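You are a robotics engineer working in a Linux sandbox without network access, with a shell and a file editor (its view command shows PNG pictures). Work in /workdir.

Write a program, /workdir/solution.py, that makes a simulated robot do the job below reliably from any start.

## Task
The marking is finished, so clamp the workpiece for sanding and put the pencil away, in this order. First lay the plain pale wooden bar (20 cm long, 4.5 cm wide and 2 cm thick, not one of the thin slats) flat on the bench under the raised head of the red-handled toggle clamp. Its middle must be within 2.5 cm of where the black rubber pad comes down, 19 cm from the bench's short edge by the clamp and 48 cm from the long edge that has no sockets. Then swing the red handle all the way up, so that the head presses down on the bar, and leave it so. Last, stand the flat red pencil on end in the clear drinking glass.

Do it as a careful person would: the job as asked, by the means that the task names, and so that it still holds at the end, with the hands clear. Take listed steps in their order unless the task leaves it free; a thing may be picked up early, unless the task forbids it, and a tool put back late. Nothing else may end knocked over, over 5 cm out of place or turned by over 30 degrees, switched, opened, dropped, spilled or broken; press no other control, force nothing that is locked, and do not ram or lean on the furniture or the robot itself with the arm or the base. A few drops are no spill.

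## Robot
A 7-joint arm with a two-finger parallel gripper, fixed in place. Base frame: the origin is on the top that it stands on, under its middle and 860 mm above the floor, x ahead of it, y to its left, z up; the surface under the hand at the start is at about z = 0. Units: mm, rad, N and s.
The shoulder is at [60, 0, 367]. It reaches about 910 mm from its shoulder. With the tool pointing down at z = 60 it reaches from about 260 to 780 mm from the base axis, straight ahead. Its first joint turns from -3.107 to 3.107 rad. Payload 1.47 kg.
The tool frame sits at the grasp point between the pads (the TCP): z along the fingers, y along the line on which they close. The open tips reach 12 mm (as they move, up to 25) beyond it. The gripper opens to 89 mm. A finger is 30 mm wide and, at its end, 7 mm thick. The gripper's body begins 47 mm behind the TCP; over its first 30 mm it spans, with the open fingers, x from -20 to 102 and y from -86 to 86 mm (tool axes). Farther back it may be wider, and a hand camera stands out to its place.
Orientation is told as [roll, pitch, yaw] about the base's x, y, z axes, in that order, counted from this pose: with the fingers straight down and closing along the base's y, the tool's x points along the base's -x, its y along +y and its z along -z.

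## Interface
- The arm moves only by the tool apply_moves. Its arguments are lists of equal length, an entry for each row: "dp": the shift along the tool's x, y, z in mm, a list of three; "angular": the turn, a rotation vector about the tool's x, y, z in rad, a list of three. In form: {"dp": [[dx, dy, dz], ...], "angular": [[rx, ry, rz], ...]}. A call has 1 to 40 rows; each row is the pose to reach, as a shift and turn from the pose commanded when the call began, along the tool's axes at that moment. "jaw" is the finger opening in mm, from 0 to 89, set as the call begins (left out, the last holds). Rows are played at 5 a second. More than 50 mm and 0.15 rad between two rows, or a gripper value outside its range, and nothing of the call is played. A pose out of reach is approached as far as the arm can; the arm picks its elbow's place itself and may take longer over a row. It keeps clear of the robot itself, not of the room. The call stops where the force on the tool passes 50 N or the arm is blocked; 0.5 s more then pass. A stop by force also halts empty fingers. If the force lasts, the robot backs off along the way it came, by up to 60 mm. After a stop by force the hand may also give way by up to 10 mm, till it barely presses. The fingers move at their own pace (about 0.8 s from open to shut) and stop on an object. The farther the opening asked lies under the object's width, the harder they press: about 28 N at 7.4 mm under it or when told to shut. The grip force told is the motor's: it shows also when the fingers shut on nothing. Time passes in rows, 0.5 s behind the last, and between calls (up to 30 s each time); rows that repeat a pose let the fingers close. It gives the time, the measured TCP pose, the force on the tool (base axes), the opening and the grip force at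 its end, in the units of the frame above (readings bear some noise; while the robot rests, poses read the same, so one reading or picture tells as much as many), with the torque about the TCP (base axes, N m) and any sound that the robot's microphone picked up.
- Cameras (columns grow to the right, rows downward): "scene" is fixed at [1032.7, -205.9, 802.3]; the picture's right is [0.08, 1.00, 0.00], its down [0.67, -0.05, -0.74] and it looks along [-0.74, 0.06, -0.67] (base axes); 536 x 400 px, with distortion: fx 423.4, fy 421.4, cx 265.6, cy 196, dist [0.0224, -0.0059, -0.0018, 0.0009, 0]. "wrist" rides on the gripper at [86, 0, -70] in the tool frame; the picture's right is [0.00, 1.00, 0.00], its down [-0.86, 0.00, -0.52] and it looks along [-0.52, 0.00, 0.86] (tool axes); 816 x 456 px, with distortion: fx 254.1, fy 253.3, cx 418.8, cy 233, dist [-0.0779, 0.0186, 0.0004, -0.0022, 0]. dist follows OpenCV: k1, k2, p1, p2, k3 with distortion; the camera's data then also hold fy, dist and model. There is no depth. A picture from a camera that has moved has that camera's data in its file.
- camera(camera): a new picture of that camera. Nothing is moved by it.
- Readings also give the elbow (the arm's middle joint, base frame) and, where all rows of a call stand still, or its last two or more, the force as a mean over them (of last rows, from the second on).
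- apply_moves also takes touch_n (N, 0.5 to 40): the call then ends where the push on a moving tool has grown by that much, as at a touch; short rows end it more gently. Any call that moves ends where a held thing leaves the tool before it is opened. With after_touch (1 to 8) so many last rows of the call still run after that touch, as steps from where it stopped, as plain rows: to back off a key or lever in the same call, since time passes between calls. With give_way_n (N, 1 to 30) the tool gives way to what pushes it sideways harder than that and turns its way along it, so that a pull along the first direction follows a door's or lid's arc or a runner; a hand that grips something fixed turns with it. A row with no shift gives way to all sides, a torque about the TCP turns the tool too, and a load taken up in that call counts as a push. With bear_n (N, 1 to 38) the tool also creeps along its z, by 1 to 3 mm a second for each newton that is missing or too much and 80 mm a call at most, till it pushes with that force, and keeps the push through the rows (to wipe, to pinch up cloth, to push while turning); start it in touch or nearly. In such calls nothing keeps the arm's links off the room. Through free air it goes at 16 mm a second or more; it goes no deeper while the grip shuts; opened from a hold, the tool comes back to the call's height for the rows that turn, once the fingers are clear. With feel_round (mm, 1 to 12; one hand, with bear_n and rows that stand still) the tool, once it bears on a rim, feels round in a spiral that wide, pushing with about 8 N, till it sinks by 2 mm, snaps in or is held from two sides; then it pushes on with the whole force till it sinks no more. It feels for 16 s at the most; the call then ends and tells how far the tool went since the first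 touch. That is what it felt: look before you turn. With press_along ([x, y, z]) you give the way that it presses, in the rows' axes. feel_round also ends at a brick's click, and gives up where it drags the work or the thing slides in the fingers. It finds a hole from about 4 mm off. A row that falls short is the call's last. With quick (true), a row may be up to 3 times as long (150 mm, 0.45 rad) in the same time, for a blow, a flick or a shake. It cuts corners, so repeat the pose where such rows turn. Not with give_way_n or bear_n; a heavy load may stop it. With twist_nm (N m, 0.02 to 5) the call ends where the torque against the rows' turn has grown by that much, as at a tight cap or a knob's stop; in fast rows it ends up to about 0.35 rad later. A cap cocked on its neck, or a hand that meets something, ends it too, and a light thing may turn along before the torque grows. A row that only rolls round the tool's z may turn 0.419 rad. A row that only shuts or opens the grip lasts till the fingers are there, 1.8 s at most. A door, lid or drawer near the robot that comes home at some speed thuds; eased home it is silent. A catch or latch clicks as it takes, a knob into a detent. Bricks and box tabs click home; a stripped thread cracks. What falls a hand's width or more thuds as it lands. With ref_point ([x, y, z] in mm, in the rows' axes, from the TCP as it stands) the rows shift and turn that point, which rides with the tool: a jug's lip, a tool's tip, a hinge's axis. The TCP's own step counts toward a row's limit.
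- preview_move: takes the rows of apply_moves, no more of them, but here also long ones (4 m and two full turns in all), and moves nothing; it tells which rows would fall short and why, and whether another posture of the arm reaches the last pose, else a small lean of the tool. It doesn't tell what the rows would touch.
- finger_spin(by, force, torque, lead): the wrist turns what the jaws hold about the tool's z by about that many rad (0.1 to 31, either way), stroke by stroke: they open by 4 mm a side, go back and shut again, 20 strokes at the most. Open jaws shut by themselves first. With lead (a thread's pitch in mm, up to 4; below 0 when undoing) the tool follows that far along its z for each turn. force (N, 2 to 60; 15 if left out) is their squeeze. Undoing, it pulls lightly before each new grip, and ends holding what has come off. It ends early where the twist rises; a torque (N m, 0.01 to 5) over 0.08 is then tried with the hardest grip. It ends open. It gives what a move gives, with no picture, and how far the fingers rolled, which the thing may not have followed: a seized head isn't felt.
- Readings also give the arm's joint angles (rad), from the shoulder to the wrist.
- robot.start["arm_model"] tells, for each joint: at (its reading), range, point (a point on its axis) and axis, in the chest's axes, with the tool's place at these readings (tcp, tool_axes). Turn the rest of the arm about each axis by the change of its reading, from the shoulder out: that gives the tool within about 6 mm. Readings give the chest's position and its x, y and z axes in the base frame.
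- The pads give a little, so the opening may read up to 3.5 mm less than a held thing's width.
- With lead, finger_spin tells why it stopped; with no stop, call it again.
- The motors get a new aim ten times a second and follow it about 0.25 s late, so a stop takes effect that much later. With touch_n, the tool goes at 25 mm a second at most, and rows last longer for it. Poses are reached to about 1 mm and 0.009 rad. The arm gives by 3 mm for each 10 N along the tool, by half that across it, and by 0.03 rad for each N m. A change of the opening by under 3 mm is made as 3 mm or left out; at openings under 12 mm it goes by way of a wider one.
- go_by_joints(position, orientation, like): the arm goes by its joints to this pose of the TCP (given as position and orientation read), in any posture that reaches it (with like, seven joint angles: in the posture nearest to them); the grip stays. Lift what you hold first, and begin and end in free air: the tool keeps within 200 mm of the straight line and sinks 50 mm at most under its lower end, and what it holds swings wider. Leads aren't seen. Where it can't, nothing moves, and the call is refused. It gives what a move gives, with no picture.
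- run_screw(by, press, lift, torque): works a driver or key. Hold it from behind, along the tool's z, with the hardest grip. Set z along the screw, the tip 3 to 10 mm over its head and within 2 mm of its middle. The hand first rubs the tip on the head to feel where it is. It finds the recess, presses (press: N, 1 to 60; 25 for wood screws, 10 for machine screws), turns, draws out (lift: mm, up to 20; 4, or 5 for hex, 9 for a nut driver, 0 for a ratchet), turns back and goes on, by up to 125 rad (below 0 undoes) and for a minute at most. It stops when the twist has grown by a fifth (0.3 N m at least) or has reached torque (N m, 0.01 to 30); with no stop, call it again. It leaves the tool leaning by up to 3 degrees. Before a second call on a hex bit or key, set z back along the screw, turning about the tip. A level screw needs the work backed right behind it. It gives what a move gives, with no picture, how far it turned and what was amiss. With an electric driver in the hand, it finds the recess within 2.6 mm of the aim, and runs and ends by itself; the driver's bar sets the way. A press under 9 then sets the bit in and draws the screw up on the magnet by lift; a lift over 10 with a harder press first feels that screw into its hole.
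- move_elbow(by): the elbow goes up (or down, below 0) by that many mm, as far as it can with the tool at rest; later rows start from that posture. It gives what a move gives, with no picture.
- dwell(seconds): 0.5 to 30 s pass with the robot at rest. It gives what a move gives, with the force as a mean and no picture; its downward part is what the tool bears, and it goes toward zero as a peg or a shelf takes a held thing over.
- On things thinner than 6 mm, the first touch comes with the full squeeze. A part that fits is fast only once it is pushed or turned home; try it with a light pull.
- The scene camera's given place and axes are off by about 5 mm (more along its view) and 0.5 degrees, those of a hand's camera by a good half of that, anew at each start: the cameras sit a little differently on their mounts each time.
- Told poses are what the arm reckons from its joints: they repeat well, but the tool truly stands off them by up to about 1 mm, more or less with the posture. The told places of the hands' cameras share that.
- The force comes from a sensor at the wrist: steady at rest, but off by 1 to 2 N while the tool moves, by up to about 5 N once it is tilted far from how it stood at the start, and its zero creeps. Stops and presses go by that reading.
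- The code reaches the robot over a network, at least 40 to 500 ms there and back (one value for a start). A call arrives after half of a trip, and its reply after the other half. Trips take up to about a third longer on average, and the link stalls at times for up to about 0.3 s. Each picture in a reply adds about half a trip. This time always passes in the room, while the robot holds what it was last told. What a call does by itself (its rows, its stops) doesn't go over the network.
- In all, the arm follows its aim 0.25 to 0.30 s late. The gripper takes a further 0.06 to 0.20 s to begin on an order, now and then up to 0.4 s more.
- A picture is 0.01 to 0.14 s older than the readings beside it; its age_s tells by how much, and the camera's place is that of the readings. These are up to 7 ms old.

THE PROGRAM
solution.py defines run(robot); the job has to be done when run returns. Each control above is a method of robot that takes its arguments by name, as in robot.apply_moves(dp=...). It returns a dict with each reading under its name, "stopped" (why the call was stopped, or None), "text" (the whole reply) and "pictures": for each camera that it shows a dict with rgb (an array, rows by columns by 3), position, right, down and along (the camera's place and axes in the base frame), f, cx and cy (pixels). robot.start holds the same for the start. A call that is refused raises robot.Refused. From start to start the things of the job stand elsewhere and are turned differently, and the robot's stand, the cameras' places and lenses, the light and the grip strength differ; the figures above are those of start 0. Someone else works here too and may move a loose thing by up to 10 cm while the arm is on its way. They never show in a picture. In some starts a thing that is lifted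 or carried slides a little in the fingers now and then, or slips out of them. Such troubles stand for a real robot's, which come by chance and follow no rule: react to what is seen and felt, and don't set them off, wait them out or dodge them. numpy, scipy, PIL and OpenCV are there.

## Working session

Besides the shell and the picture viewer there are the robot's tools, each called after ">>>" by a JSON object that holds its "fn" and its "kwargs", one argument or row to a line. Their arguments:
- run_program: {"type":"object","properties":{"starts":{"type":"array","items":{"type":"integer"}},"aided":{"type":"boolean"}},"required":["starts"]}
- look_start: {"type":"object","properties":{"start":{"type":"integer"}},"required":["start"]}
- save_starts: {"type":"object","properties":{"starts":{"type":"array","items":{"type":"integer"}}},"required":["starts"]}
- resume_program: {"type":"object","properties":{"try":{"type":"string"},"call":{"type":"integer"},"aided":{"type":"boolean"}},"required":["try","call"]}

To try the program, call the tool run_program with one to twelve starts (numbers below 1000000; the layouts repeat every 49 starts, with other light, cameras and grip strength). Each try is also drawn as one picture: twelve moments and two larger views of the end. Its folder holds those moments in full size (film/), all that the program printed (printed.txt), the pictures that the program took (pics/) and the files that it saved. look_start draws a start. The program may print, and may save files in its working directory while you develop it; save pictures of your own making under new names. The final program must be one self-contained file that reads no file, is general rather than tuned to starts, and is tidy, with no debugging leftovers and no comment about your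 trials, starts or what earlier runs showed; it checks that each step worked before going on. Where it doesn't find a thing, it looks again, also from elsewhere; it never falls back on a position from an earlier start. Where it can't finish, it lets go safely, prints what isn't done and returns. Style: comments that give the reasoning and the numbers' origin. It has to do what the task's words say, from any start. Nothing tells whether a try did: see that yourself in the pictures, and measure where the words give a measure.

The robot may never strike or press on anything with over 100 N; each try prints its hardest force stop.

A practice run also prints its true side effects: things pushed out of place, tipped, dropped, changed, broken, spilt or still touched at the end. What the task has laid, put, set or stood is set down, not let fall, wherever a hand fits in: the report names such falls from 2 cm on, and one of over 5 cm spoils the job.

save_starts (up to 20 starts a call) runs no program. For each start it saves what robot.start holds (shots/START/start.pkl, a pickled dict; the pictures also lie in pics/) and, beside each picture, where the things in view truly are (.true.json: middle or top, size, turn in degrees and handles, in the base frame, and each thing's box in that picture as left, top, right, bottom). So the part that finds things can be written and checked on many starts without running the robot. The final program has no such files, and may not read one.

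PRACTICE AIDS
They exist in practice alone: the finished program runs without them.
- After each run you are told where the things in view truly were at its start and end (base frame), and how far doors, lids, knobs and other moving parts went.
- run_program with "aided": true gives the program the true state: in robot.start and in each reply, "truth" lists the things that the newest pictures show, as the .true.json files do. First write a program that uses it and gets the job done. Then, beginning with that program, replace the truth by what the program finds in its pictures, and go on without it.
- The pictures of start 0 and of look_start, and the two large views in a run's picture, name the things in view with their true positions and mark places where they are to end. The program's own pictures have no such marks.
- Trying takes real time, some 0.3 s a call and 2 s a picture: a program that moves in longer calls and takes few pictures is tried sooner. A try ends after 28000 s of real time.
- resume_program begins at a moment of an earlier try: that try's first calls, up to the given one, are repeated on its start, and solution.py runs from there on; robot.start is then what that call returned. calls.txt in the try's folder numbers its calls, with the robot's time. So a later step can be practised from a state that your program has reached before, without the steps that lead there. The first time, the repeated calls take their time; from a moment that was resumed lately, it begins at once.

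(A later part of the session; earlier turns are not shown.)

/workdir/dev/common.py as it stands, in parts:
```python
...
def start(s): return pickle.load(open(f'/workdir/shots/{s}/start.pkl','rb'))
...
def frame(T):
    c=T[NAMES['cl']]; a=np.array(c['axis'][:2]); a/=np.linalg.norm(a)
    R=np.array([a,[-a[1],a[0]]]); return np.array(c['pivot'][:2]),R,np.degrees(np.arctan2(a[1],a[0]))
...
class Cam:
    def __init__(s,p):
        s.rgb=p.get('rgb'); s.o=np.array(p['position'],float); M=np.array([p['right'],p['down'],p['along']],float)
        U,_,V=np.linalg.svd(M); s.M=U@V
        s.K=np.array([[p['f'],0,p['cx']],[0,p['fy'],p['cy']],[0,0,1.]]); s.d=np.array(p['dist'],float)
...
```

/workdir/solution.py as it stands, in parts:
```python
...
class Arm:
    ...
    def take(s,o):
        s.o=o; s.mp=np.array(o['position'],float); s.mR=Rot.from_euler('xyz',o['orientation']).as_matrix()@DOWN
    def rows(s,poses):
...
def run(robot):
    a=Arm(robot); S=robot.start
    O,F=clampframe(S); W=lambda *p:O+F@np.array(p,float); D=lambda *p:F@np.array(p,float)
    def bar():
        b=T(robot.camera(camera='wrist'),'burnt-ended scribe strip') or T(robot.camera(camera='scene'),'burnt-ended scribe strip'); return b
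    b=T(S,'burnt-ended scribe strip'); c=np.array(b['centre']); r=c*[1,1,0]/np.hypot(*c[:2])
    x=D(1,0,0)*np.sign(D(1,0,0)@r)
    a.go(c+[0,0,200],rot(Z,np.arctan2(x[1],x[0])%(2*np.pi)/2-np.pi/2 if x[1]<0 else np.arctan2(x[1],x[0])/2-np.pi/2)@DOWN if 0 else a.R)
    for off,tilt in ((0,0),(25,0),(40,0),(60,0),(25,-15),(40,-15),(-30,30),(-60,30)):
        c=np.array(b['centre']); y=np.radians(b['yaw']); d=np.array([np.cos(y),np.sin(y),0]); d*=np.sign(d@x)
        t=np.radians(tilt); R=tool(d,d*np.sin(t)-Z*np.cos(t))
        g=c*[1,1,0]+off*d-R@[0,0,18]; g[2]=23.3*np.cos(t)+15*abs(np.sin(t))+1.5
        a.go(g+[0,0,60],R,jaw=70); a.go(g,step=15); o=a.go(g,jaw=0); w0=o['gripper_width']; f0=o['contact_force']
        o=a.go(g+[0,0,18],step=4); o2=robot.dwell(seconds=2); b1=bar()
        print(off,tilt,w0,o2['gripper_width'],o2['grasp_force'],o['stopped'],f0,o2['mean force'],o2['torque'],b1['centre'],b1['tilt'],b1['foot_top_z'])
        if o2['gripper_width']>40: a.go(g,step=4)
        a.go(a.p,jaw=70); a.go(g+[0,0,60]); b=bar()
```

```bash
cd /workdir; df -h . | tail -1
cd dev; cat > p0_head.py <<'E'
"""Clamp the wooden bar under the toggle clamp, then stand the pencil in the glass.

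Everything is found in the pictures: first roughly from high up, then again from close by just
before it is touched. Grips and ways are chosen among many candidates by reach and clearance,
heights are felt, and each step is checked before the next begins.

Units are mm, rad and N. Places are in the base frame unless a comment says otherwise. The
clamp's frame has its origin on the bench under the lever's pivot, u along the pivot's axis
(toward the bench's middle) and v from the head toward the handle (toward the sockets).
"""
import itertools
from collections import namedtuple

import cv2
import numpy as np
from scipy.optimize import minimize
from scipy.spatial.transform import Rotation

UP = np.array([0.0, 0.0, 1.0])
TOOL_DOWN = np.diag([-1.0, 1.0, -1.0])  # the tool's axes at orientation [0, 0, 0]

# Sizes of the things: the bar's are the task's, the others are measured in the pictures.
BAR_LENGTH, BAR_WIDTH, BAR_HEIGHT = 200.0, 45.0, 19.0
PENCIL_RED, PENCIL_POINT, PENCIL_WIDTH, PENCIL_HEIGHT = 130.0, 15.0, 14.0, 7.0
GLASS_RADIUS, GLASS_HEIGHT, GLASS_FLOOR = 39.0, 92.0, 9.0
PIVOT_HEIGHT = 42.0
HANDLE_DOWN, HANDLE_UP = np.radians(35.0), np.radians(90.0)  # the handle's angle over level
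# The head is 80 mm long and level when shut, so in the clamp's frame the pad lands here. That is
# the task's spot, 19 cm from the short edge and 48 cm from the long one.
PAD_SPOT = np.array([0.0, -80.0, 0.0])

Place = namedtuple("Place", "x y yaw")


class GiveUp(Exception):
    """The job can't be carried on."""


class Retry(Exception):
    """A step went wrong in a way that a new look and a new attempt may mend."""


# ------------------------------------------------------------------------------------ geometry

def heading(angle):
    """Level unit vector(s) at this angle."""
    angle = np.asarray(angle, float)
    return np.stack([np.cos(angle), np.sin(angle), np.zeros_like(angle)], -1)


def turn(axis, angle):
    """Rotation matrix (or matrices, for an array of angles) about a unit axis."""
    x, y, z = axis
    cross = np.array([[0, -z, y], [z, 0, -x], [-y, x, 0]])
    angle = np.asarray(angle, float)[..., None, None]
    return np.eye(3) + np.sin(angle) * cross + (1 - np.cos(angle)) * (cross @ cross)


def wrap(angle, period=2 * np.pi):
    return (angle + period / 2) % period - period / 2


def to_base(place, local):
    """Points given in a thing's own frame, in the base frame."""
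    return np.asarray(local, float) @ turn(UP, place.yaw).T + (place.x, place.y, 0.0)


def to_local(place, points):
    return (np.asarray(points, float) - (place.x, place.y, 0.0)) @ turn(UP, place.yaw)


def middle(place):
    return np.array([place.x, place.y, 0.0])


def apart(a, b):
    return float(np.hypot(a.x - b.x, a.y - b.y))


def tool_axes(yaw, lean=0.0):
    """Axes of a tool with its camera toward yaw and its tips swung that way by lean."""
    return turn(UP, yaw) @ turn((0, 1, 0), -lean) @ np.diag([1.0, -1.0, -1.0])


def lever_point(angle, along, across=0.0, side=0.0):
    """A point of the lever in the clamp's frame: along the handle, toward the head, along u."""
    c, s = np.cos(angle), np.sin(angle)
    return np.array([side, along * c - across * s, PIVOT_HEIGHT + along * s + across * c])


def between(a, b, count):
    """count poses, evenly spaced, from just after pose a up to pose b."""
    share = np.arange(1, count + 1)[:, None] / count
    spin = Rotation.from_matrix(a[1].T @ b[1]).as_rotvec()
    return list(zip(a[0] + share * (b[0] - a[0]),
                    a[1] @ Rotation.from_rotvec(share * spin).as_matrix()))


def angle_between(axes_a, axes_b):
    return float(np.arccos(np.clip((np.trace(axes_a.T @ axes_b) - 1) / 2, -1, 1)))


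def shifted(pose, shift):
    return pose[0] + shift, pose[1]


def backed(pose, distance):
    """The pose drawn back along the fingers."""
    return shifted(pose, -distance * pose[1][:, 2])


E
cat > p1_robot.py <<'E'
# ------------------------------------------------------------------------ the robot's own shape

FINGER_HALF_WIDTH = 15.0


def tip_reach(opening):
    """How far the tips stand beyond the TCP: they ride on 55 mm links, from 12 mm out to 25."""
    return np.sqrt(55.0 ** 2 - (opening / 2 - 9.0) ** 2) - 30.0


def tip_drop(opening, lean):
    """How far the lowest finger corner of a leaning tool lies under the TCP."""
    return tip_reach(opening) * np.cos(lean) + FINGER_HALF_WIDTH * abs(np.sin(lean))


def finger_balls(opening):
    """Balls (x, y, z, radius; tool frame) that fill the fingers from their tips to the pads' top."""
    tip = tip_reach(opening)
    return np.array([(x, side * (opening / 2 + radius), tip - back, radius)
                     for side in (-1, 1) for x, back, radius in
                     ((-11, 4, 4), (0, 4, 4), (11, 4, 4), (-9, 20, 6), (9, 20, 6))])


def palm_balls(opening):
    """Balls that fill the knuckles, the tapered body, the camera on its stalk and the wrist."""
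    tip = tip_reach(opening)
    balls = [(92, 0, -78, 26), (62, 0, -102, 17), (0, 0, -165, 42), (0, 0, -205, 44),
             (0, 0, -250, 48)]
    for side in (-1, 1):
        balls += [(0, side * (opening / 2 + 12), tip - 42, 15),
                  (0, side * (opening / 2 + 28), tip - 68, 15),
                  (0, side * 22, -68, 22), (0, side * 30, -95, 29), (0, side * 18, -128, 38)]
    return np.array(balls, float)


def rod_balls(start, end, radius, count):
    return np.c_[np.linspace(start, end, count), np.full(count, radius)]


def placed(balls, positions, axes):
    """Tool-frame balls at one or many poses of the tool."""
    centres = positions[..., None, :] + balls[:, :3] @ np.swapaxes(axes, -1, -2)
    radii = np.broadcast_to(balls[:, 3:], centres.shape[:-1] + (1,))
    return np.concatenate([centres, radii], -1)


class Kinematics:
    """The arm's model from robot.start, for many postures at once."""

    def __init__(self, start):
        model, chest = start["arm_model"], np.array(start["chest position"])
        self.at = np.array(model["at"])
        self.low, self.high = np.array(model["range"]).T
        self.points = np.array(model["point"]) + chest
        self.axes = np.array(model["axis"])
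        self.axes /= np.linalg.norm(self.axes, axis=1)[:, None]
        self.tcp = np.array(model["tcp"]) + chest
        self.tool = Rotation.from_matrix(np.array(model["tool_axes"]).T).as_matrix()
        self.shoulder = self.points[0]

    def forward(self, q):
        """The tool's position and axes, and each joint's point and axis."""
        spin = np.broadcast_to(np.eye(3), q.shape[:-1] + (3, 3))
        shift = np.zeros(q.shape[:-1] + (3,))
        points, axes = [], []
        for i in range(7):
            points.append(spin @ self.points[i] + shift)
            axes.append(spin @ self.axes[i])
            spin = spin @ turn(self.axes[i], q[..., i] - self.at[i])
            shift = points[-1] - spin @ self.points[i]
        return spin @ self.tcp + shift, spin @ self.tool, np.stack(points, -2), np.stack(axes, -2)

    def inverse(self, positions, axes, q, steps):
        """Damped least squares from the postures q; gives the postures and which ones arrived."""
        lever = 250.0  # mm that weigh as much as one radian
        for step in range(steps + 1):
            at, tool, points, spins = self.forward(q)
            twist = Rotation.from_matrix(axes @ np.swapaxes(tool, 1, 2)).as_rotvec()
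            error = np.c_[(positions - at) / lever, twist]
            if step == steps:
                return q, np.linalg.norm(error, axis=1) < 0.012
            rates = np.concatenate([np.cross(spins, at[:, None] - points) / lever, spins], -1)
            solve = rates @ np.linalg.inv(np.swapaxes(rates, 1, 2) @ rates + 1e-3 * np.eye(6))
            # The spare joint keeps the others off their ends, and else the elbow up.
            wish = np.maximum(self.low + 0.5 - q, 0) - np.maximum(q - self.high + 0.5, 0)
            wish[:, 2] -= 0.2 * q[:, 2]
            wish *= 0.6 * min(1.0, (steps - 1 - step) / 3)
            rest = error - np.einsum("nji,nj->ni", rates, wish)
            change = wish + np.einsum("nij,nj->ni", solve, rest)
            change /= np.maximum(1, np.abs(change).max(1, keepdims=True) / 0.4)
            q = np.clip(q + change, self.low + 0.05, self.high - 0.05)

    def seeds(self, position, axes):
        """Elbow-up postures that face the wrist's place, with the hand rolled various ways."""
        wrist = position - 200 * axes[:, 2] - self.shoulder
        facing = np.arctan2(wrist[1], wrist[0])
        return [[facing, 0.4, 0, 1.8, 0, 1.0, roll] for roll in (-2.3, 0.0, 2.3)] + \
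               [[facing - 0.7 * way, 0.6, way, 1.8, -0.5 * way, 1.0, -2.3 * way] for way in (-1, 1)]

    def strain(self, q):
        """A cost for joints near their ends, an arm nearly straight and an elbow swung aside."""
        room = np.minimum(q - self.low, self.high - q)
        straight = np.maximum(1.15 - q[..., 3], 0) / 0.4  # the arm is straight at 0.4 rad
        return ((np.maximum(0.4 - room, 0) / 0.25) ** 2).sum(-1) + straight ** 2 + 0.3 * q[..., 2] ** 2

    def link_balls(self, points):
        """Balls that fill the arm from the elbow to the wrist (links are about 11 cm thick)."""
        share = np.linspace(0, 1, 5)[:, None]
        centres = points[..., 3:4, :] * (1 - share) + points[..., 5:6, :] * share
        return np.concatenate([centres, np.full(centres.shape[:-1] + (1,), 58.0)], -1)


# ------------------------------------------------------------------------------ what is in the way

# An upright box with a level outline that is swollen by `swell`, so it can be a cylinder too.
Block = namedtuple("Block", "place half_x half_y bottom top swell")


def box(frame, low, high):
    x, y, _ = to_base(frame, (np.array(low) + high) / 2)
    return Block(Place(x, y, frame.yaw), (high[0] - low[0]) / 2, (high[1] - low[1]) / 2,
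                 low[2], high[2], 0.0)


def cylinder(x, y, radius, top):
    return Block(Place(x, y, 0.0), 0.0, 0.0, 0.0, top, radius)


# The robot's stand, measured in the scene pictures: plate, round foot, column and post.
STAND = [box(Place(0, 0, 0), (-132, -128, 65), (132, 228, 105)), cylinder(0, 0, 140, 70),
         cylinder(60, 0, 66, 330), cylinder(-95, 180, 32, 1100)]

# The bench's fittings as keep-out boxes in the clamp's frame, measured in the pictures.
FITTINGS = [((-25, -35, 0), (25, 35, 6)), ((-12, -23, 0), (12, 23, 68)),  # clamp: foot, cheeks
            ((-178, 68, 0), (-23, 292, 42)),       # red tray
            ((108, 100, 0), (252, 240, 50)),       # charger
            ((250, 130, 0), (420, 250, 30)),       # its cord
            ((340, 185, 0), (420, 250, 130)),      # socket
            ((290, 250, 0), (1700, 340, 175)),     # back board
            ((-200, 335, 0), (580, 800, 370)),     # hood behind the bench
            ((380, 270, 0), (900, 400, 1200)),     # cable that hangs from above
            ((505, 15, 0), (635, 245, 220)),       # glue gun
            ((690, 50, 0), (870, 250, 190)),       # sander
            ((595, -135, 0), (930, -15, 55)),      # cleat with screws
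            ((555, -235, 0), (800, -150, 48)),     # screwdriver
            ((880, -560, 0), (1700, 250, 220))]    # tools on the bench's other half


def lever_blocks(clamp, angle, spots):
    """Cubes round points of the lever, each given as (along, across, half size)."""
    return [box(clamp, lever_point(angle, along, across) - half, lever_point(angle, along, across) + half)
            for along, across, half in spots]


def head_blocks(clamp, angle):
    return lever_blocks(clamp, angle, [(0, 35, 9), (0, 58, 9), (2, 80, 12), (-18, 80, 11)])


def handle_blocks(clamp, angle):
    return lever_blocks(clamp, angle, [(along, 0, 11) for along in (40, 65, 90, 113)])


def clearance(balls, blocks):
    """The least gap between the blocks and the balls (..., n, 4); below 0 they overlap."""
    x, y, z, radius = np.moveaxis(balls.astype(np.float32), -1, 0)
    least = np.full(balls.shape[:-2], 1e3, np.float32)
    for block in blocks:
        c, s = float(np.cos(block.place.yaw)), float(np.sin(block.place.yaw))
        dx, dy = x - float(block.place.x), y - float(block.place.y)
        out_x = np.abs(dx * c + dy * s) - block.half_x
        out_y = np.abs(dy * c - dx * s) - block.half_y
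        level = np.sqrt(np.maximum(out_x, 0) ** 2 + np.maximum(out_y, 0) ** 2) - block.swell
        height = np.maximum(np.maximum(z - block.top, block.bottom - z), 0)
        gap = np.sqrt(np.maximum(level, 0) ** 2 + height ** 2) - radius
        least = np.minimum(least, gap.min(-1))
    return least


def over_bench(balls):
    return (balls[..., 2] - balls[..., 3]).min(-1)


def crowding(gap):
    """A cost for a gap: none from 30 mm on, and forbidding under the 4 mm that the cameras miss by."""
    return np.where(gap < 4, np.inf, 4 * (np.maximum(30 - gap, 0) / 26) ** 3)


def path_crowding(path, opening, blocks, load=None):
    """The crowding of the hand, and of what it holds, along a list of poses."""
    positions, axes = map(np.array, zip(*path))
    palm = placed(palm_balls(opening), positions, axes)
    rest = finger_balls(opening) if load is None else np.r_[finger_balls(opening), load]
    gap = min(clearance(palm, blocks).min(), over_bench(palm).min(),
              clearance(placed(rest, positions, axes), blocks).min())
    return float(crowding(gap))


# -------------------------------------------------------------------------------------- moving

# A candidate: its cost so far, the poses that the tool is to run through, and what it stands for.
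Option = namedtuple("Option", "cost path choice")


class Arm:
    """The robot's controls in base-frame poses, with its last readings."""

    def __init__(self, robot):
        self.robot = robot
        self.model = Kinematics(robot.start)
        self.load = None  # tool-frame balls that fill what the hand holds
        self.note(robot.start)

    def note(self, reply):
        axes = Rotation.from_euler("xyz", reply["orientation"]).as_matrix() @ TOOL_DOWN
        self.pose = (np.array(reply["position"], float), axes)
        self.q = np.array(reply["joint angles"], float)
        self.opening = float(reply["gripper_width"])
        self.force = np.array(reply["contact_force"], float)
        return reply["stopped"]

    def rows(self, poses):
        position, axes = self.pose
        return dict(dp=[(axes.T @ (p - position)).tolist() for p, _ in poses],
                    angular=[Rotation.from_matrix(axes.T @ a).as_rotvec().tolist() for _, a in poses])

    def reaches(self, path):
        """Whether the robot itself expects to get through these poses from where it stands."""
        some = [path[i] for i in np.unique(np.linspace(0, len(path) - 1, 40).round().astype(int))]
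        return "would fall short" not in self.robot.preview_move(**self.rows(some))

    def move(self, *poses, step=25.0, **settings):
        """Straight lines through the poses, at step mm a row. Gives why it stopped, or None."""
        rows, last = [], self.pose
        for pose in poses:
            count = max(np.linalg.norm(pose[0] - last[0]) / step, angle_between(last[1], pose[1]) / 0.1)
            rows += between(last, pose, max(1, int(np.ceil(count))))
            last = pose
        for first in range(0, len(rows), 40):
            batch = rows[first:first + 40]
            stopped = self.note(self.robot.apply_moves(**self.rows(batch), **settings))
            if stopped:
                return stopped
            # A pose out of reach isn't reported as a stop. Under load the arm gives 0.3 mm a newton.
            if np.linalg.norm(self.pose[0] - batch[-1][0]) > 5 + 0.4 * np.linalg.norm(self.force):
                return "the arm fell short"
        return None

    def must_move(self, *poses, **settings):
        stopped = self.move(*poses, **settings)
        if stopped:
            raise Retry(stopped)

    def set_jaw(self, opening):
        self.move(self.pose, jaw=float(opening))

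    def feel_down(self, lowest, push):
        """Sink till something pushes back, at most to this height. Tells whether something did."""
        position, axes = self.pose
        stopped = self.move((np.r_[position[:2], lowest], axes), step=2.0, touch_n=push)
        if stopped and "force" not in stopped:
            raise Retry(stopped)
        return bool(stopped)

    def rank(self, options, blocks, stay=False):
        """The options that the arm can run through, best first, each with the posture to begin in.

        With stay, only the posture that the arm has now is considered."""
        options = sorted((o for o in options if np.isfinite(o.cost)), key=lambda o: o.cost)[:150]
        if not options:
            return []
        seeds = [[self.q] + ([] if stay else self.model.seeds(*o.path[0])) for o in options]
        owner = np.repeat(np.arange(len(options)), len(seeds[0]))
        q = np.concatenate(seeds)
        cost = np.array([options[i].cost for i in owner])
        worst = np.zeros(len(q))
        for k in range(max(len(o.path) for o in options)):
            poses = [options[i].path[min(k, len(options[i].path) - 1)] for i in owner]
            before = q
            q, arrived = self.model.inverse(*map(np.array, zip(*poses)), q, 5 if k else 30)
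            if k == 0:
                first = q
                cost = cost + 0.05 * np.abs(q - self.q).sum(1)
            else:
                arrived &= np.abs(q - before).max(1) < 0.9
            links = self.model.link_balls(self.model.forward(q)[2])
            gap = np.minimum(clearance(links, blocks), over_bench(links))
            worst = np.maximum(worst, self.model.strain(q) + crowding(gap))
            keep = arrived & np.isfinite(worst)
            owner, q, first, cost, worst = (a[keep] for a in (owner, q, first, cost, worst))
            if not len(q):
                return []
        ranked = {}
        for i in np.argsort(cost + worst):
            ranked.setdefault(owner[i], (options[owner[i]]._replace(cost=cost[i] + worst[i]), first[i]))
        return list(ranked.values())

    def posture_gap(self, q, blocks):
        positions, axes, points, _ = self.model.forward(q)
        hand = [finger_balls(self.opening), palm_balls(self.opening)]
        hand = placed(np.concatenate(hand + ([] if self.load is None else [self.load])), positions, axes)
        balls = np.concatenate([hand, self.model.link_balls(points)], -2)
        return np.minimum(clearance(balls, blocks), over_bench(balls))

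    def joint_route(self, goal, blocks):
        """Postures from here to goal: straight, or by way of the nearest posture that stays clear."""
        wanted = min(35.0, self.posture_gap(np.array([self.q, goal]), blocks).min() - 3)
        random = np.random.default_rng(0)
        spread = np.linspace(0, 1, 500)[:, None] * (0.5, 0.7, 0.3, 0.7, 0.6, 0.8, 0.5)
        share = random.uniform(0.2, 0.8, (500, 1))
        vias = self.q + share * (goal - self.q) + spread * random.normal(size=(500, 7))
        for via in np.clip(vias, self.model.low + 0.15, self.model.high - 0.15):
            way = np.r_[np.linspace(self.q, via, 25), np.linspace(via, goal, 25)]
            if self.posture_gap(way, blocks).min() >= wanted:
                return [via, goal] if (via != vias[0]).any() else [goal]
        raise Retry("no clear way for the arm")

    def travel(self, pose, goal, blocks):
        """Go through free air to a pose, and arrive in the posture goal.

        The hops are short, so that the arm stays near the way that was checked."""
        last = self.q
        hops = []
        for via in self.joint_route(goal, blocks):
            count = int(np.ceil(np.abs((via - last) * (1, 1, 1, 1, 0.7, 0.7, 0.4)).max() / 0.7))
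            hops += list(np.linspace(last, via, max(count, 1) + 1)[1:])
            last = via
        for q in hops:
            position, axes = pose if q is hops[-1] else self.model.forward(q)[:2]
            orientation = Rotation.from_matrix(axes @ TOOL_DOWN).as_euler("xyz")
            try:
                reply = self.robot.go_by_joints(position=position.tolist(), like=q.tolist(),
                                                orientation=orientation.tolist())
            except self.robot.Refused as refusal:
                if self.move((position, axes), step=30.0):
                    raise Retry(f"the arm can't get there ({refusal})")
            else:
                if self.note(reply):
                    raise Retry(reply["stopped"])

    def begin(self, options, blocks):
        """Travel to the first pose of the best option that the robot can run through; give it."""
        trouble = "no way that is in reach and clear"
        for option, posture in self.rank(options, blocks)[:6]:
            try:
                self.travel(option.path[0], posture, blocks)
            except Retry as failure:
                trouble = str(failure)
                if "force" in trouble or "held thing" in trouble:
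                    break
            else:
                if self.reaches(option.path):
                    return option
        raise Retry(trouble)


E
cat > t_ik.py <<'E'
import time,sys
exec(open('/workdir/dev/p0_head.py').read()+open('/workdir/dev/p1_robot.py').read())
from common import start
class R: pass
r=R(); r.start=start(0); a=Arm(r)
print(a.model.forward(np.array([1.342,-0.997,-2.384,2.005,-0.124,0.597,-1.899]))[:2], 'exp [385.1,-357.9,28.9]')
for p,yaw,lean in [((780,0,60),0,0),((260,0,60),0,0),((400,0,30),np.pi,.5),((850,0,100),0,.8),((18,-193,150),-1.57,-.9),((440,0,380),0,.5)]:
    t=time.time(); rk=a.rank([Option(0,[(np.array(p,float),tool_axes(yaw,lean))],0)],STAND)
    print(p,[(round(o.cost,2),q.round(2)) for o,q in rk],round(time.time()-t,2))
E
python3 t_ik.py
```

```text
/dev/vda        252G  1.6G   80G   2% /
(array([ 384.57590752, -357.84044708,   28.22269017]), array([[ 0.58097175,  0.70512372,  0.40653703],
       [ 0.57636384, -0.70908229,  0.40621056],
       [ 0.57469691, -0.00168362, -0.8183646 ]])) exp [385.1,-357.9,28.9]
(780, 0, 60) [(np.float64(2.53), array([-0.  ,  1.4 ,  0.  ,  0.56, -0.  ,  1.18, -0.  ]))] 0.01
(260, 0, 60) [] 0.01
(400, 0, 30) [(np.float64(0.45), array([ 0.68,  0.74, -0.64,  2.19,  0.56,  0.95,  2.73]))] 0.01
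(850, 0, 100) [(np.float64(0.39), array([-0.  ,  1.14,  0.  ,  1.34, -0.  , -0.14, -0.  ]))] 0.01
(18, -193, 150) [(np.float64(0.25), array([-1.68,  0.25,  0.  ,  2.44, -0.09,  1.35, -0.05]))] 0.01
(440, 0, 380) [(np.float64(0.27), array([-0.14, -0.71,  0.13,  2.68,  0.15,  0.67, -0.12]))] 0.01
```

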